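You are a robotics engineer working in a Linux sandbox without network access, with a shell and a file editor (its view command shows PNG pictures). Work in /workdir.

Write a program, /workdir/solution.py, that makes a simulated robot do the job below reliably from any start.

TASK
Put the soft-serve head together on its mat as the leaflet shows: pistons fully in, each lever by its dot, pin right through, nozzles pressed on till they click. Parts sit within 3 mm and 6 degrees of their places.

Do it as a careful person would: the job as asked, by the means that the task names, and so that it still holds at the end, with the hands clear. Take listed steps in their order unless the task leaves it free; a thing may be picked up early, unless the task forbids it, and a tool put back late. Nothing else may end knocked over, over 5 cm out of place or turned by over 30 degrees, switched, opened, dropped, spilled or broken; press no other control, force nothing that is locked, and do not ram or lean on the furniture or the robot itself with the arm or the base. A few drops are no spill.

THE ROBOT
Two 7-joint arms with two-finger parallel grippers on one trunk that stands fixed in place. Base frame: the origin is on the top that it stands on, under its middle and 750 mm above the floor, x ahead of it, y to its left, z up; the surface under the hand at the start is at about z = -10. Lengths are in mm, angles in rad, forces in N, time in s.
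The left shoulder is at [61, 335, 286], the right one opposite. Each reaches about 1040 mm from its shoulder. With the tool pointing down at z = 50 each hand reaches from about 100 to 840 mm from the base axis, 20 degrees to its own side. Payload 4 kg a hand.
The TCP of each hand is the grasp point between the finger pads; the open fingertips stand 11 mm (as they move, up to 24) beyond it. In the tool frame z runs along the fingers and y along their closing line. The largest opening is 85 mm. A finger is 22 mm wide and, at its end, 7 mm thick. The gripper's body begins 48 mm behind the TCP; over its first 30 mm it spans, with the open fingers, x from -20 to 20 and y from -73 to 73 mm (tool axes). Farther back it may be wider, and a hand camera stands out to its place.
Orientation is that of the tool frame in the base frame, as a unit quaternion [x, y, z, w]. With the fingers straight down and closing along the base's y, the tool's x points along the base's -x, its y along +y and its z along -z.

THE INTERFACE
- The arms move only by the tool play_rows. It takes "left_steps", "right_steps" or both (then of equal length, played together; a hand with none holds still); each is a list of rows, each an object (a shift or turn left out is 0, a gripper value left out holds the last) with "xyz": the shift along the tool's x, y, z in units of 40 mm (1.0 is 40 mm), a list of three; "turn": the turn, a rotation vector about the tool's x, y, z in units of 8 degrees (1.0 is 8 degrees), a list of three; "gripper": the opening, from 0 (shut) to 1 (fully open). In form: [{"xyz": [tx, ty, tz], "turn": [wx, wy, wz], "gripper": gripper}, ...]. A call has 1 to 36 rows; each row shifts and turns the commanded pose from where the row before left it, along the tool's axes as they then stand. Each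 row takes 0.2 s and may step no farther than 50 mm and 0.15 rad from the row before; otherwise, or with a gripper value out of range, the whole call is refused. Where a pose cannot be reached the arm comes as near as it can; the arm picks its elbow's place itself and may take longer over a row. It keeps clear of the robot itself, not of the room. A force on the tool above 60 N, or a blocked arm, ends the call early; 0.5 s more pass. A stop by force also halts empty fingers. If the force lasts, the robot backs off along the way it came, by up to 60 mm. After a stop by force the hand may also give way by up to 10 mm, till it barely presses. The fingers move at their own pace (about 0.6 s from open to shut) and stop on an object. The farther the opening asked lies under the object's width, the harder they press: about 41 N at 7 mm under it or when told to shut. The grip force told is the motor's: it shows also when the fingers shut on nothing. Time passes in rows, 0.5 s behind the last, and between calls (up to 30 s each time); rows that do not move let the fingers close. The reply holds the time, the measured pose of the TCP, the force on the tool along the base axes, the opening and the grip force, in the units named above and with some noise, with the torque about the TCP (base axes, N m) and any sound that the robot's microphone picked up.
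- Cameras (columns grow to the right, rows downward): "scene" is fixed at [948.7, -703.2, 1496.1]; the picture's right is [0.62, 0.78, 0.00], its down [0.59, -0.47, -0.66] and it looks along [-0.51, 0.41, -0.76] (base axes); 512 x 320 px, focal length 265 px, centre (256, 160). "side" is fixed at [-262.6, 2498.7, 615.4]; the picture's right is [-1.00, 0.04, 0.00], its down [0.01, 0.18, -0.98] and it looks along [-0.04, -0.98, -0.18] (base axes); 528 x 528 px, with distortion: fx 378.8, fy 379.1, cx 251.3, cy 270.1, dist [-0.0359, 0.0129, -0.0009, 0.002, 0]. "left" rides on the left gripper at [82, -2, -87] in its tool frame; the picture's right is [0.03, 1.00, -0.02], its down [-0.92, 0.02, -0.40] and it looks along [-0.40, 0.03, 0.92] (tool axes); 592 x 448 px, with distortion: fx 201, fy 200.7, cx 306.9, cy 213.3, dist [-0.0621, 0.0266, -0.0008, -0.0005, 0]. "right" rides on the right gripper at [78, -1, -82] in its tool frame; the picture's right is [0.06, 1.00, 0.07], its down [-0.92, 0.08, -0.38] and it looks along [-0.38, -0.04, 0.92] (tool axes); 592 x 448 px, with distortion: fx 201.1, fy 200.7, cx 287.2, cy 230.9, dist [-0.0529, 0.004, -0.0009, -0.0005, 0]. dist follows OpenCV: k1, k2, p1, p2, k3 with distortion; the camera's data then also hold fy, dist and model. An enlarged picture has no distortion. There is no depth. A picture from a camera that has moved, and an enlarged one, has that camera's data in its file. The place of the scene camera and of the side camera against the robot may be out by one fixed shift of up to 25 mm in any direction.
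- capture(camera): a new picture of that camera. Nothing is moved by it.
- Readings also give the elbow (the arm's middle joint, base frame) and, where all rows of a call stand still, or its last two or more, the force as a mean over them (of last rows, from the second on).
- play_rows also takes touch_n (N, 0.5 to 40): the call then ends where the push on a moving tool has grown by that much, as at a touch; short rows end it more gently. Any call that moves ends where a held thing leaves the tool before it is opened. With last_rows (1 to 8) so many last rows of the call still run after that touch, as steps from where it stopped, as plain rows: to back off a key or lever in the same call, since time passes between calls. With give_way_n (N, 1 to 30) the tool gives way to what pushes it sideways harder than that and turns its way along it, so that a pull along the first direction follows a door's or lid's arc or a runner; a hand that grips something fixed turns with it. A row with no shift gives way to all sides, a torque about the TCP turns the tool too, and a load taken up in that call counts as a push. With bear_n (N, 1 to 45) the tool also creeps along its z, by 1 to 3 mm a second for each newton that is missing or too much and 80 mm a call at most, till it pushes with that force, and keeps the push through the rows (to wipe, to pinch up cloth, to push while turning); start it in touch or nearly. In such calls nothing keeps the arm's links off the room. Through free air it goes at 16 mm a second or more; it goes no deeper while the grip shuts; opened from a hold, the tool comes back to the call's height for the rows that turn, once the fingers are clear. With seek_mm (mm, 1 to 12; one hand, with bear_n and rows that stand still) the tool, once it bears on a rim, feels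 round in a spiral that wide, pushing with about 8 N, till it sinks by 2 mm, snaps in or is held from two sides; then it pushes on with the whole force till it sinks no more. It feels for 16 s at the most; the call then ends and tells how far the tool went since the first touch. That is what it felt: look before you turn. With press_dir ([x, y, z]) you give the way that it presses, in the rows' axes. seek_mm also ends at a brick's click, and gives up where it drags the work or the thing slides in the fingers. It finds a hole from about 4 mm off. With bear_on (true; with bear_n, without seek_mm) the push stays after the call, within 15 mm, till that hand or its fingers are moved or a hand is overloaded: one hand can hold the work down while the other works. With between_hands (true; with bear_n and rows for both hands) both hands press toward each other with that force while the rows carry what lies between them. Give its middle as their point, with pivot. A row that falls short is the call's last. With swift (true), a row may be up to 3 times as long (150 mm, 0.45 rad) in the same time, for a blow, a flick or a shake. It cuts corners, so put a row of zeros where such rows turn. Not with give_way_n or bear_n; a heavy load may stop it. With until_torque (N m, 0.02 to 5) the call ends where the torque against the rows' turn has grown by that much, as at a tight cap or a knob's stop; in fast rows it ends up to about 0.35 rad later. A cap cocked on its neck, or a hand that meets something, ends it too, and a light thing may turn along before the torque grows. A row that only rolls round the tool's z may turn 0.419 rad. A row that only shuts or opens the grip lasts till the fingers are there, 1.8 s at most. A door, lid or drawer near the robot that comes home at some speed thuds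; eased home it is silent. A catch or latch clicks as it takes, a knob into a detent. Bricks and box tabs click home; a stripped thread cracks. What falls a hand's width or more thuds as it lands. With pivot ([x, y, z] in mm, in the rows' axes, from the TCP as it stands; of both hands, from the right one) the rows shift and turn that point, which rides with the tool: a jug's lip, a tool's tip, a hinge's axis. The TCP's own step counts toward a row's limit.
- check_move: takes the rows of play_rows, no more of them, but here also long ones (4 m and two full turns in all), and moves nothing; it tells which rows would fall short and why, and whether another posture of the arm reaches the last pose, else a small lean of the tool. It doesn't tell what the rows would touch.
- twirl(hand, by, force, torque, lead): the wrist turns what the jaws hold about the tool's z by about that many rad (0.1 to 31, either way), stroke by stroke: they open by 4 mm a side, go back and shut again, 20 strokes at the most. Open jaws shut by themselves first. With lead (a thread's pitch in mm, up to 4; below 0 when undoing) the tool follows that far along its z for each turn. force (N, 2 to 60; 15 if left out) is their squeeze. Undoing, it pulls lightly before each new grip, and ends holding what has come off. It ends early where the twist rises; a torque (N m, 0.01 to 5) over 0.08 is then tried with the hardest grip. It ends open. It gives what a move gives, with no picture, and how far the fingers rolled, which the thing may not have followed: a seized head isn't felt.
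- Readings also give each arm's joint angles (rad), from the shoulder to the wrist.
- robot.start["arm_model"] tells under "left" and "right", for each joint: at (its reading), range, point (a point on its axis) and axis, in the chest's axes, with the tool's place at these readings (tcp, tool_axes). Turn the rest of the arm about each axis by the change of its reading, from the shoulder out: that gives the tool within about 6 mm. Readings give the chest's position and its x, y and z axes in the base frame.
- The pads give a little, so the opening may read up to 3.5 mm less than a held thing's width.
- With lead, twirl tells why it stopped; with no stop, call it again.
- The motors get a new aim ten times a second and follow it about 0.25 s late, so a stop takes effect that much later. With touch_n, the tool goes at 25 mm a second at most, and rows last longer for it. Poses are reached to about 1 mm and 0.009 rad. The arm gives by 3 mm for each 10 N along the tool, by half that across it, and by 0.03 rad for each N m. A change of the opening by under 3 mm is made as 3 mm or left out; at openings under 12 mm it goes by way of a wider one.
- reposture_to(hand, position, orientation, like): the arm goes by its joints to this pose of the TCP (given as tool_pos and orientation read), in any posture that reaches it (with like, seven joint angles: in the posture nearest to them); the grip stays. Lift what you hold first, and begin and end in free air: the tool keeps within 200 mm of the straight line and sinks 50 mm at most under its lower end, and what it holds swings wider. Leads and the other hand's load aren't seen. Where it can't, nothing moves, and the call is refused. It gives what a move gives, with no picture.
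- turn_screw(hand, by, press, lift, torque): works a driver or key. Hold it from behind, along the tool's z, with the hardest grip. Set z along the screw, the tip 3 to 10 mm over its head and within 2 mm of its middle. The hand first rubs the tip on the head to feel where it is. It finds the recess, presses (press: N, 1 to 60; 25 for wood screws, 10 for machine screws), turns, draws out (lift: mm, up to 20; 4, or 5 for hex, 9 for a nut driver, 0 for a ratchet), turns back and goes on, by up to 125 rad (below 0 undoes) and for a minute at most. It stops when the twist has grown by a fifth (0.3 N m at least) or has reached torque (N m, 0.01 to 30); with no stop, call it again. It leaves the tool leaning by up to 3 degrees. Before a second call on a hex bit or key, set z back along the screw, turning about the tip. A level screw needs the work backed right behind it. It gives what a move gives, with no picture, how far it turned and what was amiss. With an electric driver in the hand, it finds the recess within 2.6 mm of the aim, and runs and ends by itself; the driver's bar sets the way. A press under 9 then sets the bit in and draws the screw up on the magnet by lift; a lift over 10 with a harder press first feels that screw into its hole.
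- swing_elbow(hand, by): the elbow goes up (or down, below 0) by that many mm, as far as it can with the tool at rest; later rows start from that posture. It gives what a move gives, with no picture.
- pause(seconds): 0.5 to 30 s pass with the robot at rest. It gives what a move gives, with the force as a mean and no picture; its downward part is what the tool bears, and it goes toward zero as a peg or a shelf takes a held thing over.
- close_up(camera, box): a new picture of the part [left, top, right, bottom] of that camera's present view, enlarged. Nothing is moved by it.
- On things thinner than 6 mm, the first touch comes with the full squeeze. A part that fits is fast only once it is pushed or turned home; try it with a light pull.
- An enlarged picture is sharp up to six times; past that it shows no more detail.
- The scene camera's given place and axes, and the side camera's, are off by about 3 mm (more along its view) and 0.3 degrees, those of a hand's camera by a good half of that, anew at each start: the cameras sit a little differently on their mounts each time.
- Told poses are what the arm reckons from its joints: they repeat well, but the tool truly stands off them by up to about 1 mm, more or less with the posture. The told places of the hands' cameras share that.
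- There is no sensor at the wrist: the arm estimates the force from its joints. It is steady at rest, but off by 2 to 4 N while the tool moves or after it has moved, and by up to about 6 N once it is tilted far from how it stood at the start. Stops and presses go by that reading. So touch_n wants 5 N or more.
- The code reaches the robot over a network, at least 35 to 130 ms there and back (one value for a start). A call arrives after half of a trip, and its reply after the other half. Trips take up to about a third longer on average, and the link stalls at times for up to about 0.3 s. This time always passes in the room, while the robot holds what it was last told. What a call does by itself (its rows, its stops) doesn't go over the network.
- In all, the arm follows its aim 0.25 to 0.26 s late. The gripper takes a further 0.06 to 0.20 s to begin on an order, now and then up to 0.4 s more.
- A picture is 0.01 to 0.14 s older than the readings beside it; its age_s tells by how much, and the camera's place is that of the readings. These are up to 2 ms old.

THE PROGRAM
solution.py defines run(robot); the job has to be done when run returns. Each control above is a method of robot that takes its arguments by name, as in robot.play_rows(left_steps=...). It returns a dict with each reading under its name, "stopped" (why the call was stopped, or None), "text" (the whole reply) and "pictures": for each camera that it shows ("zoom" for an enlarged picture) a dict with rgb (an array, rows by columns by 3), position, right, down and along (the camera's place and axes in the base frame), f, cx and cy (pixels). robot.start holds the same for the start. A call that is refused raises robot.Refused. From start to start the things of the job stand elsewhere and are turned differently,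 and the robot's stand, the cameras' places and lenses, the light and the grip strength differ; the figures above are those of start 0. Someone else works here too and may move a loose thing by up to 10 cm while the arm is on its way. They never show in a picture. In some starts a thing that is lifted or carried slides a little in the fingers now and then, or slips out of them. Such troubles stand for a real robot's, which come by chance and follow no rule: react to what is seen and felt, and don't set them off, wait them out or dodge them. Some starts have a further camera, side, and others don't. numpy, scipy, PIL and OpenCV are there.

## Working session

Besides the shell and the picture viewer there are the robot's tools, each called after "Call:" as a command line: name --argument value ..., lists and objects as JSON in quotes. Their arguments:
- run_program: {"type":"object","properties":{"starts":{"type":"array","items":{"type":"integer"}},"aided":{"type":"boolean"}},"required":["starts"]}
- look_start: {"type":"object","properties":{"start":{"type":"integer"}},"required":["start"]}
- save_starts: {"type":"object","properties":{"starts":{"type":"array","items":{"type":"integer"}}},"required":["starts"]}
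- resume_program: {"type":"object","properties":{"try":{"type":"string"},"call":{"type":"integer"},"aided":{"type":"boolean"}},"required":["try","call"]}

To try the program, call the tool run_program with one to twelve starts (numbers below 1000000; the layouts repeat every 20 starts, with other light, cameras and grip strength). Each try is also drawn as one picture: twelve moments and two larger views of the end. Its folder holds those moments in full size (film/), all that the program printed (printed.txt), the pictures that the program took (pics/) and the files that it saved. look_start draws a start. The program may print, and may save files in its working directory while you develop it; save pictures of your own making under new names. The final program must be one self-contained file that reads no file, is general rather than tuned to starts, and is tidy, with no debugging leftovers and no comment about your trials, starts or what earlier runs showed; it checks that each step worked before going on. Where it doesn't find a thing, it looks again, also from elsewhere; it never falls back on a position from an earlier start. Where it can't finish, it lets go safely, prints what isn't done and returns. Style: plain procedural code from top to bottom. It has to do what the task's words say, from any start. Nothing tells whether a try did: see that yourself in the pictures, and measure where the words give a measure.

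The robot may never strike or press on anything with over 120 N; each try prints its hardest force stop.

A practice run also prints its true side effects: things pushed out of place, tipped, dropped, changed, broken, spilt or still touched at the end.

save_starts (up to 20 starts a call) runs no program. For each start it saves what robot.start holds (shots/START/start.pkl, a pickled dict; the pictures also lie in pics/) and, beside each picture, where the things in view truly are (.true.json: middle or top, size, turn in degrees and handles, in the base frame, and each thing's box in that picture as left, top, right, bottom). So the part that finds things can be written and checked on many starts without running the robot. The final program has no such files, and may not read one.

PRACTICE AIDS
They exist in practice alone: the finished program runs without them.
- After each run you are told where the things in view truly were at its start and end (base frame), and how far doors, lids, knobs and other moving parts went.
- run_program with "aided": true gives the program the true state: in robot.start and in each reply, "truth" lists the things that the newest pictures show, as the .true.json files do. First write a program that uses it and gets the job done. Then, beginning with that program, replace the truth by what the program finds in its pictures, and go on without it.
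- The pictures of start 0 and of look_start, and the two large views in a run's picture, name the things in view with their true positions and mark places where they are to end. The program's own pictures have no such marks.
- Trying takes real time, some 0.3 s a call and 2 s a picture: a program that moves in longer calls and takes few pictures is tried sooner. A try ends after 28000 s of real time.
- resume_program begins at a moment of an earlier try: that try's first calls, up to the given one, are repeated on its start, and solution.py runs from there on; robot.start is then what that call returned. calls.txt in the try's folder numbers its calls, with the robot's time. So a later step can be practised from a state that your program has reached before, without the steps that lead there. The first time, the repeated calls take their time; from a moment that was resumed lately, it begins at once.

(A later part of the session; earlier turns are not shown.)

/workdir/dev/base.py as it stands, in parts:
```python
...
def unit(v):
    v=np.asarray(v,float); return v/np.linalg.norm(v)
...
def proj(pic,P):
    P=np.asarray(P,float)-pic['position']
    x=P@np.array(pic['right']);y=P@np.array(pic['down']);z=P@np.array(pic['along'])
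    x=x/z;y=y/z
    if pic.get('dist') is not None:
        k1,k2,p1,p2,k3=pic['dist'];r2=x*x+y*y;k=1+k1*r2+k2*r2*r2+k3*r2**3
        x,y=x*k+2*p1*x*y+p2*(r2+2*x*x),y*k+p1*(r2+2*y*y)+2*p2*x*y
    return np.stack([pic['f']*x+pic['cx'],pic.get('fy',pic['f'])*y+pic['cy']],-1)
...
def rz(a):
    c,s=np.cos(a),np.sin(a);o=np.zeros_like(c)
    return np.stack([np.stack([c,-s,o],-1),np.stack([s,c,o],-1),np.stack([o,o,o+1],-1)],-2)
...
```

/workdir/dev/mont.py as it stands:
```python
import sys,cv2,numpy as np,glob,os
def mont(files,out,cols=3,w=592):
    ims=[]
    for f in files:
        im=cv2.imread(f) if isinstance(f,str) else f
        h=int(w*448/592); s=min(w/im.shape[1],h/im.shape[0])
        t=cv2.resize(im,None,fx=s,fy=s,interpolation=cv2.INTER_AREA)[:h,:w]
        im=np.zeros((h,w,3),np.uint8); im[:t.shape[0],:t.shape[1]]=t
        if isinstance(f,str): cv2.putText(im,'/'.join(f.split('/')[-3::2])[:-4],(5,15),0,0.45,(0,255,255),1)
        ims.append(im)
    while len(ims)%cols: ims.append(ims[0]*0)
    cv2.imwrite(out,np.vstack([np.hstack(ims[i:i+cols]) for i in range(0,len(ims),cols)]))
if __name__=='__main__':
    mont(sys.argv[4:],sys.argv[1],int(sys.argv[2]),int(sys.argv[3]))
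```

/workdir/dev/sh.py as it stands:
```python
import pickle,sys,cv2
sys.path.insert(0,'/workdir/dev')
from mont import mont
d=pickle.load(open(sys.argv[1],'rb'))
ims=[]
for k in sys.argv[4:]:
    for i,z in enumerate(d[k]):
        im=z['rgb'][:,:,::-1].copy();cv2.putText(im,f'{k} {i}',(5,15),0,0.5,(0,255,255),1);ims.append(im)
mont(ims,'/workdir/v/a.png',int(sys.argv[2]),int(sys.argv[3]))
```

View /workdir/v/a.png

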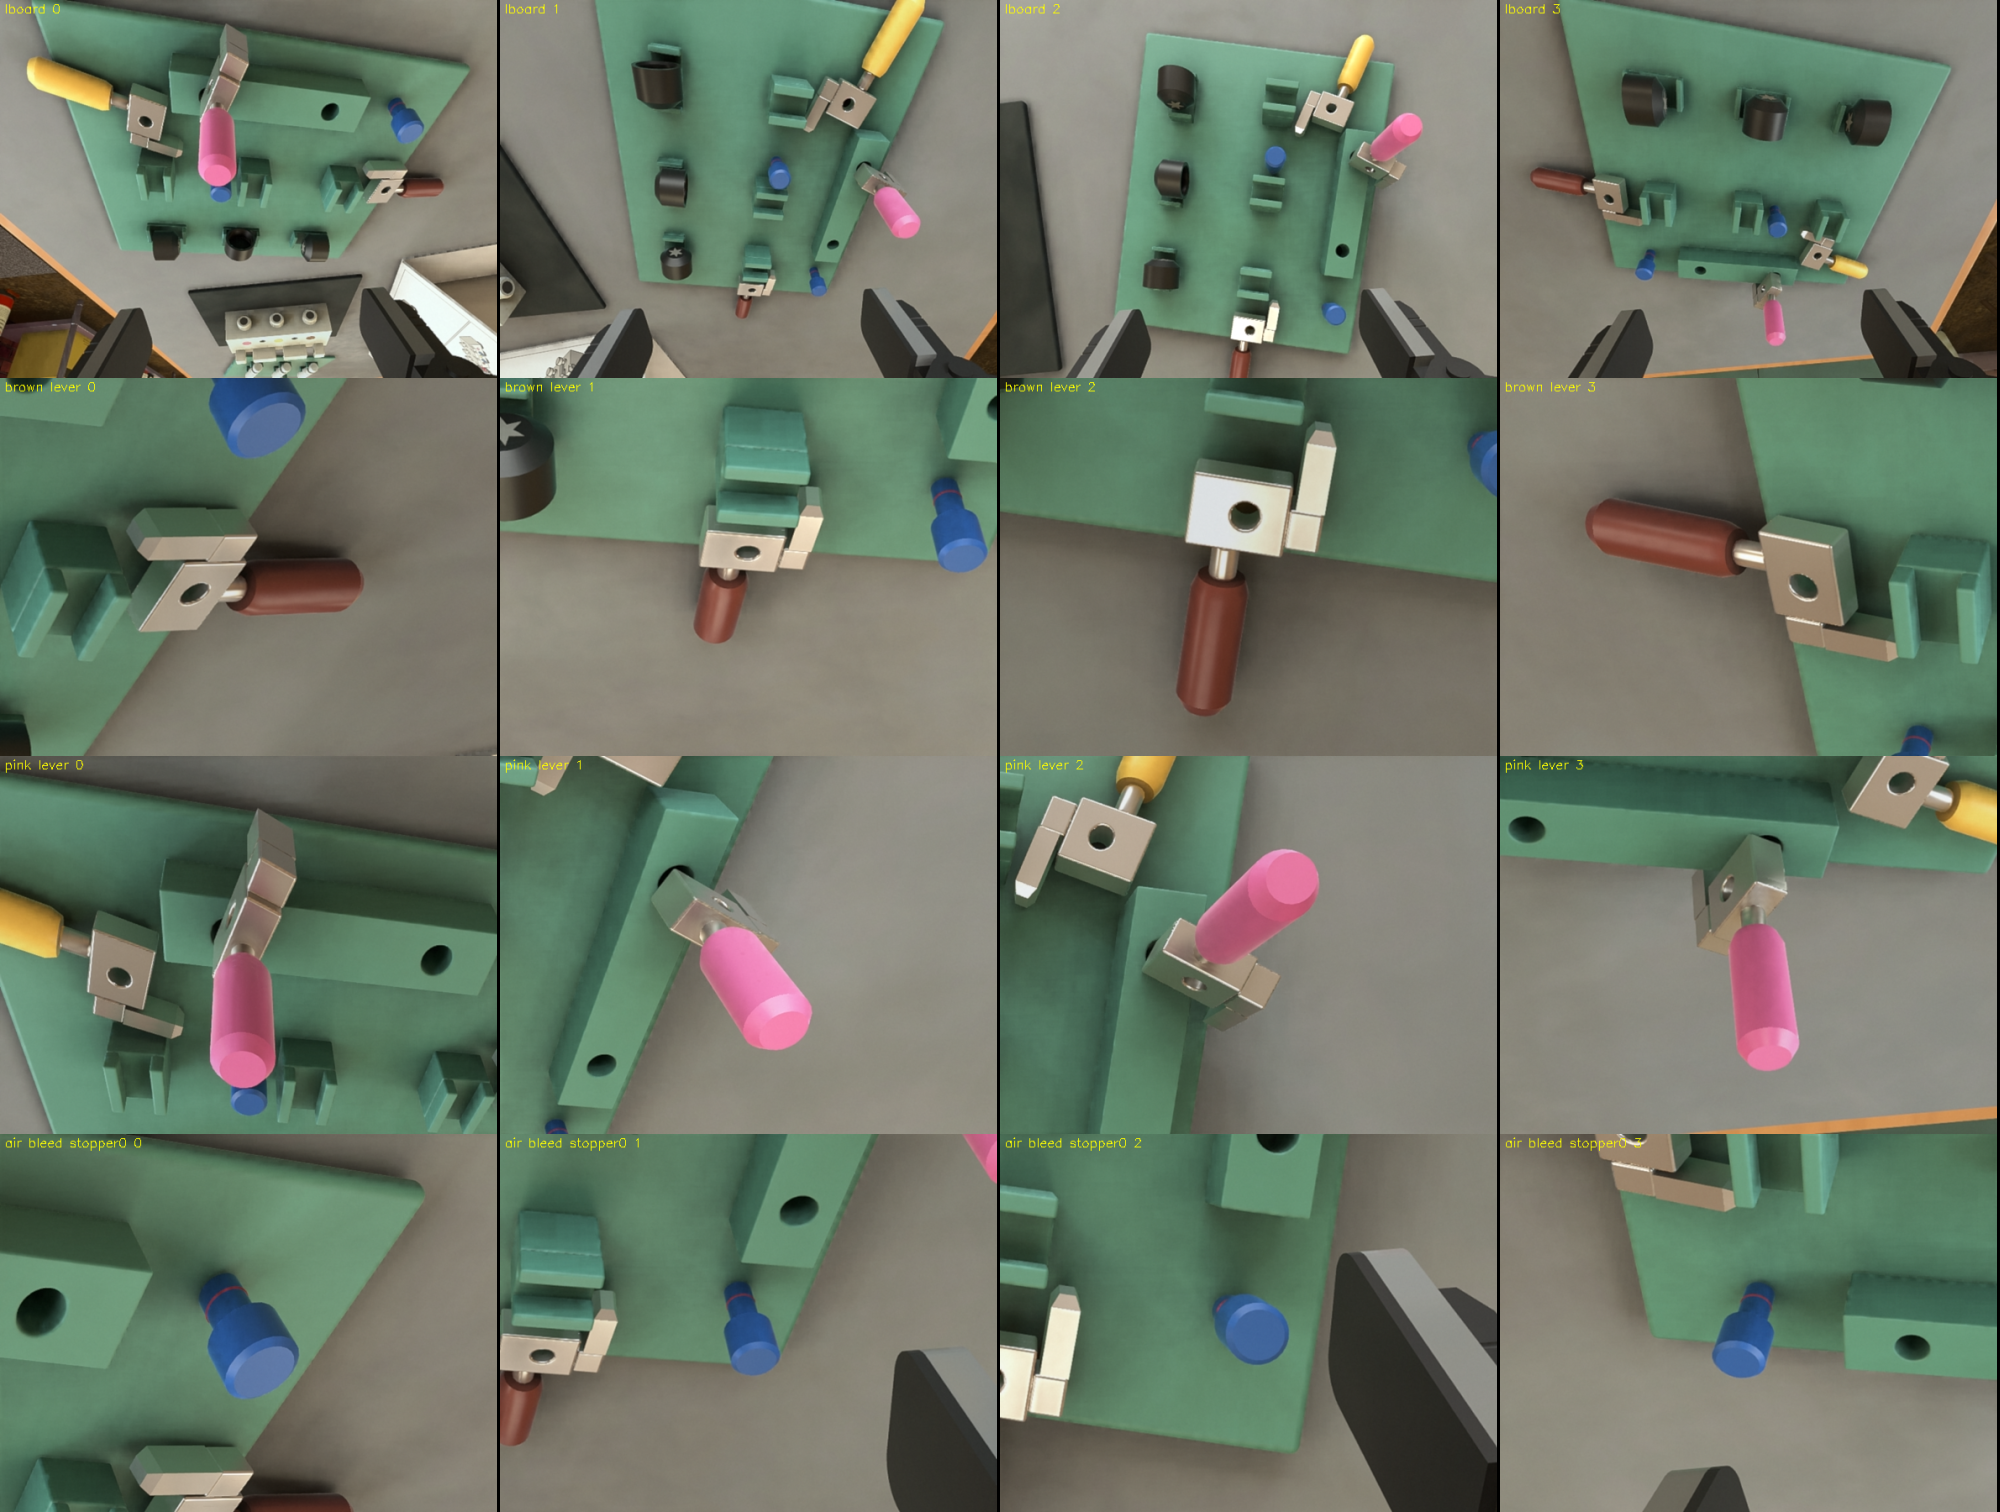

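```bash
cd /workdir; cp runs/008_start18/out.pkl dev/g18.pkl; python3 dev/sh.py dev/g18.pkl 4 500 pboard piston pin grip own | tail -1
```

```text
(no output)
```

View /workdir/v/a.png

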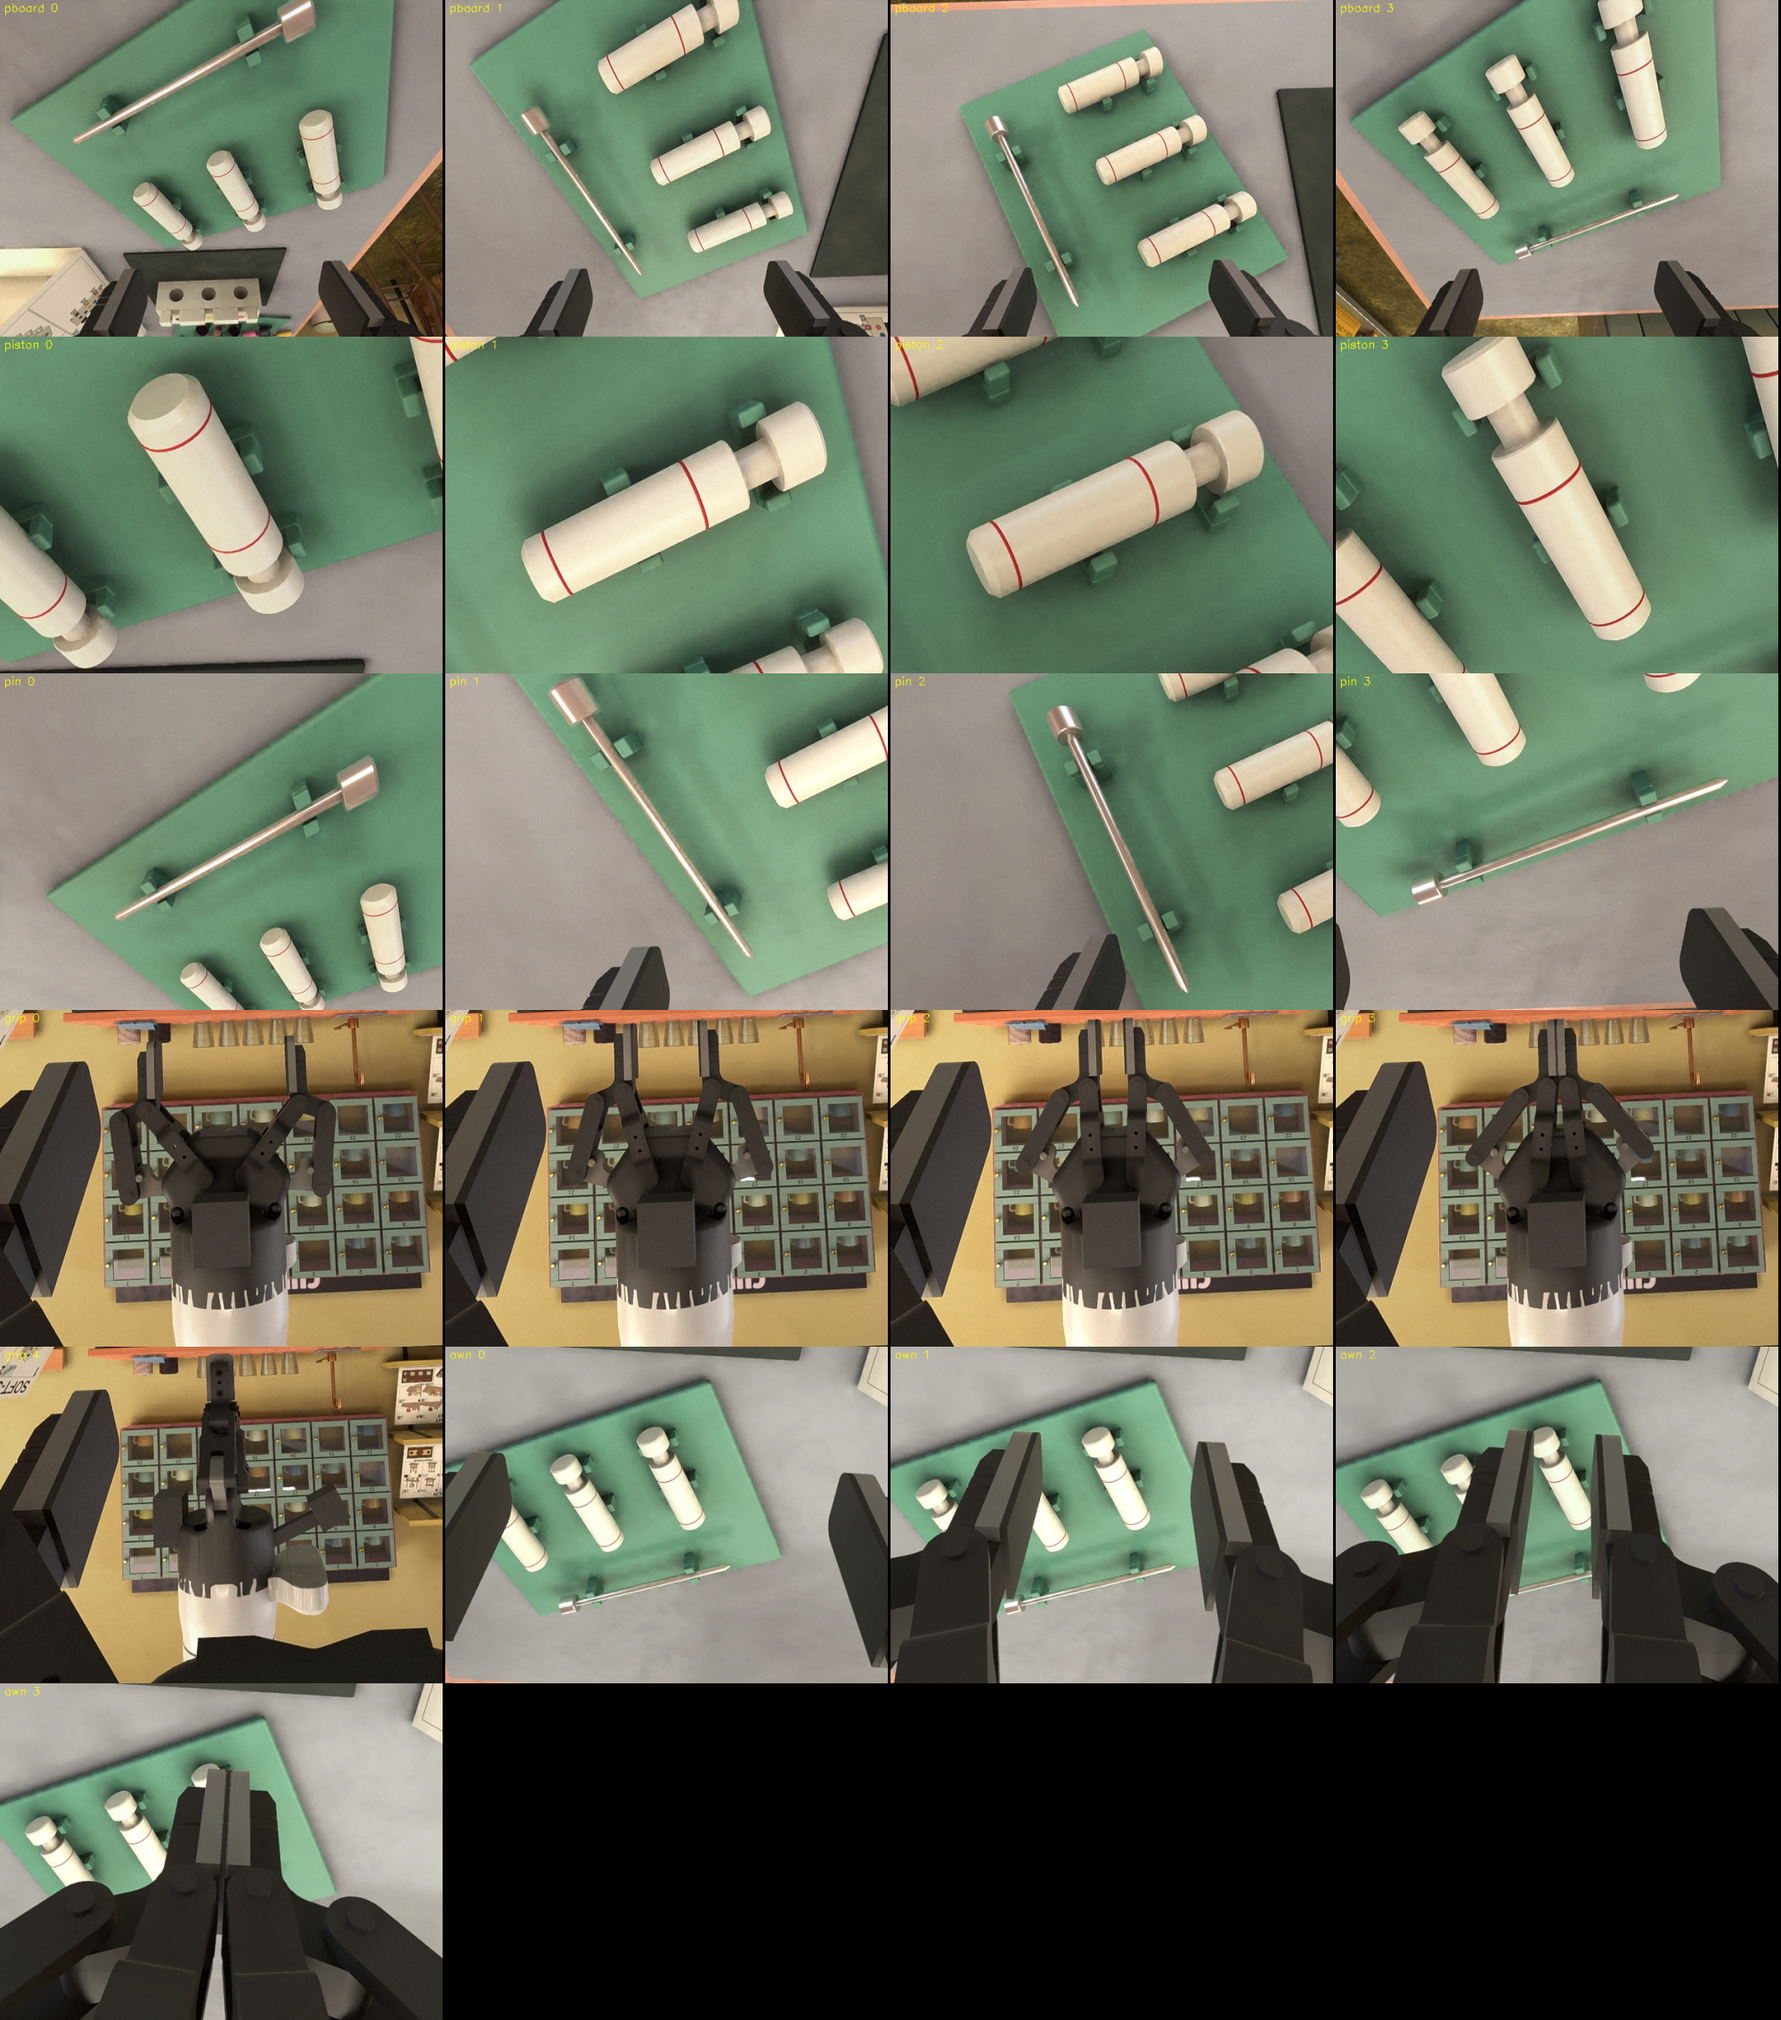

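```bash
cd /workdir; cat > dev/ortho.py <<'E'
import sys; sys.path.insert(0,'/workdir/dev')
from base import *
def ortho(pic,O,U,V,ur,vr,s=4,grid=10):
    u=np.arange(ur[0],ur[1],1/s);v=np.arange(vr[0],vr[1],1/s)
    P=np.array(O)+u[None,:,None]*np.array(U)+v[:,None,None]*np.array(V)
    m=(proj(pic,P)-0.5).astype(np.float32)
    im=cv2.remap(pic['rgb'][:,:,::-1].copy(),m[...,0],m[...,1],cv2.INTER_CUBIC)
    o=im.copy()
    for a in range(int(np.ceil(ur[0]/grid))*grid,int(ur[1]),grid):
        x=int((a-ur[0])*s);cv2.line(o,(x,0),(x,im.shape[0]),(255,255,0) if a else (0,0,255),1)
    for a in range(int(np.ceil(vr[0]/grid))*grid,int(vr[1]),grid):
        x=int((a-vr[0])*s);cv2.line(o,(0,x),(im.shape[1],x),(255,255,0) if a else (0,0,255),1)
    im=cv2.addWeighted(im,0.7,o,0.3,0)
    for a in range(int(np.ceil(ur[0]/grid/2))*grid*2,int(ur[1]),grid*2): cv2.putText(im,str(a),(int((a-ur[0])*s),12),0,0.4,(0,255,255),1)
    for a in range(int(np.ceil(vr[0]/grid/2))*grid*2,int(vr[1]),grid*2): cv2.putText(im,str(a),(0,int((a-vr[0])*s)),0,0.4,(0,255,255),1)
    return im
def hcat(ims):
    H=max(i.shape[0] for i in ims)
    return np.hstack([np.pad(i,((0,H-i.shape[0]),(0,4),(0,0))) for i in ims])
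def vcat(ims):
    H=max(i.shape[1] for i in ims)
    return np.vstack([np.pad(i,((0,4),(0,H-i.shape[1]),(0,0))) for i in ims])
E
python3 - <<'E'
import sys; sys.path.insert(0,'/workdir/dev')
from ortho import *
d=pickle.load(open('dev/g18.pkl','rb'))
ims=[]
for i in (0,1,2,4):
    z=d['grip'][i];p,R=z['other']
    z=dict(z,rgb=(255*(z['rgb']/255.)**0.6).astype(np.uint8))
    print(R.T@(z['position']-p))
    ims.append(ortho(z,p,R[:,1] if i<4 else R[:,0],R[:,2],(-80,80) if i<4 else (-70,120),(-220,40),3))
cv2.imwrite('v/a.png',hcat(ims))
E
```

```text
[-405.71584772  -35.44783005    4.55216995]
[-405.71584772  -35.44783005    4.55216995]
[-405.71584772  -35.44783005    4.55216995]
[  33.88006492 -405.28747528    3.94760511]
```

View /workdir/v/a.png

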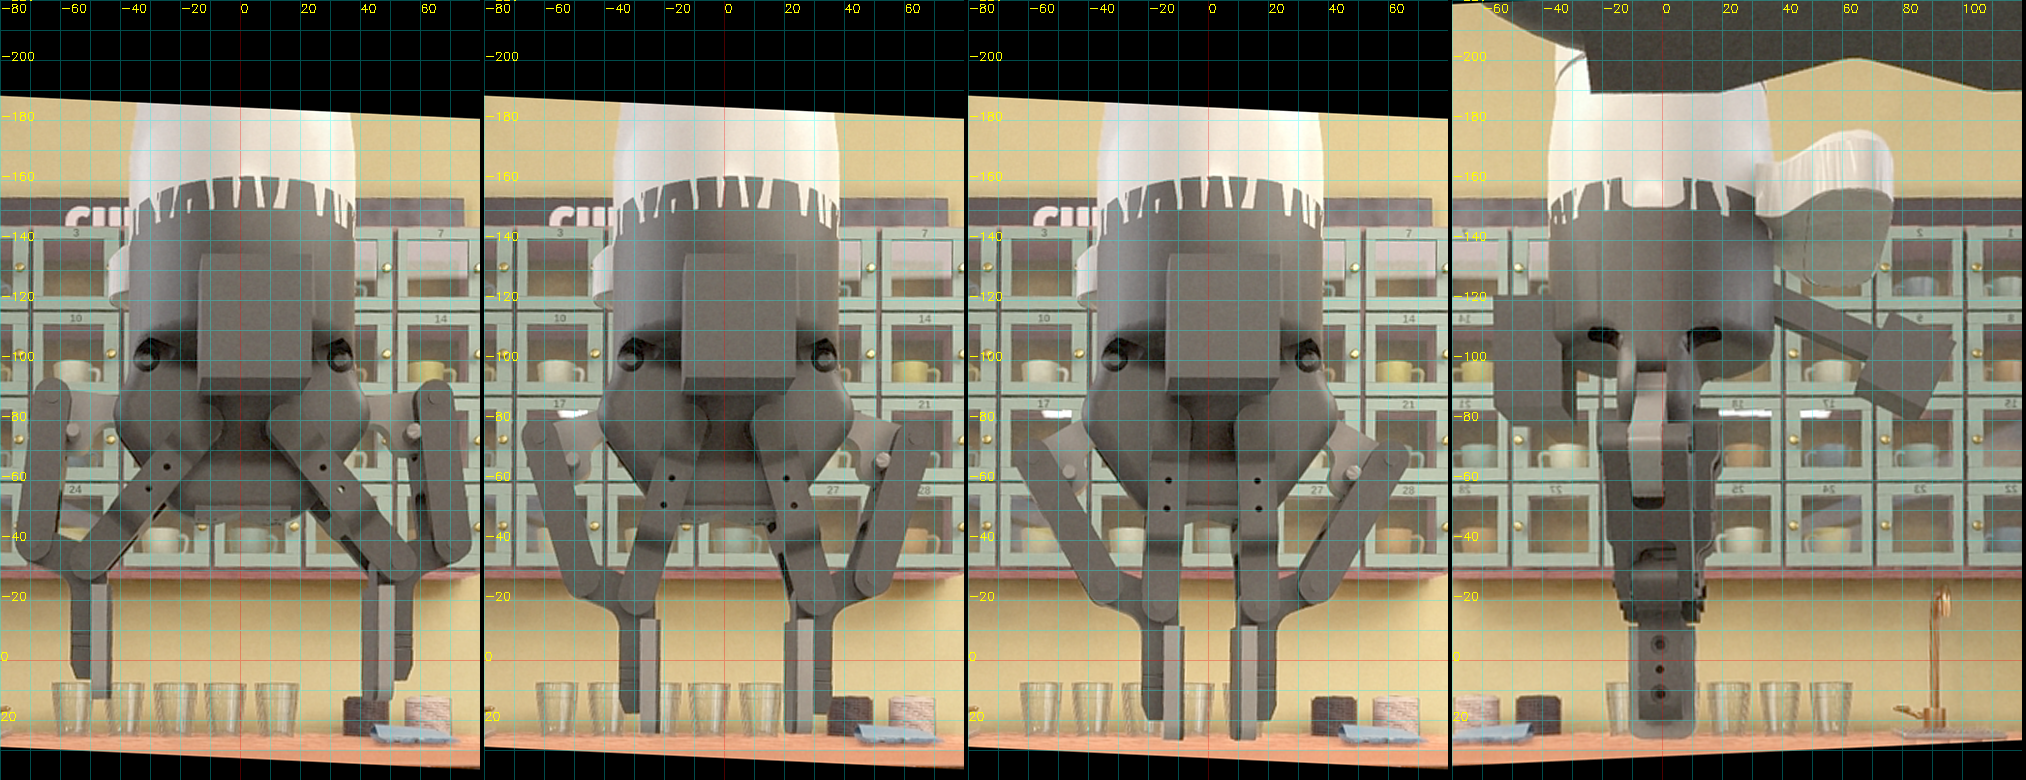

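```bash
cd /workdir; python3 - <<'E'
import sys; sys.path.insert(0,'/workdir/dev')
from ortho import *
d=pickle.load(open('dev/g1.pkl','rb'));s=155/166
def fr(yaw): return rz(np.radians(yaw))
B=np.array([551,-119,6.]);R=fr(1)*s
X,Y,Z=R.T
a=[ortho(d['block'][4],B+48*Z,X,-Y,(-95,95),(-50,50),3.4),
 ortho(d['block'][0],B-30*Y,X,-Z,(-95,95),(-80,20),3.4),
 ortho(d['block'][5],B+42*Y,X,-Z,(-95,95),(-80,20),3.4)]
R=fr(-19)*s;X,Y,Z=R.T
b=[ortho(d['piston'][1],[542,191,25],Y,X,(-55,55),(-25,25),6),ortho(d['pin'][1],[573,286,25],X,-Y,(-95,95),(-25,25),6)]
R=fr(-28)*s;X,Y,Z=R.T
c=[ortho(d['yellow lever'][1],[645,-474,21],X,-Y,(-55,55),(-35,35),6)]
R=fr(-13)*s;X,Y,Z=R.T
c+=[ortho(d['star nozzle2'][2],[586,-340,26],Y,X,(-30,30),(-35,35),6)]
z=d['air bleed stopper0'][1];P=np.array([471,-455,25.]);v=unit((z['position']-P)*[1,1,0])
c+=[ortho(z,P,np.cross([0,0,1],v)*s,-Z,(-30,30),(-35,35),6)]
R=fr(1)*s;X,Y,Z=R.T
d2=pickle.load(open('dev/blk1.pkl','rb'))
c+=[ortho(d2['block'][1],B+73*X,Y,-Z,(-20,50),(-90,-20),6)]
cv2.imwrite('v/a.png',vcat([hcat(a),hcat(b),hcat(c)]))
E
```

```text
(no output)
```

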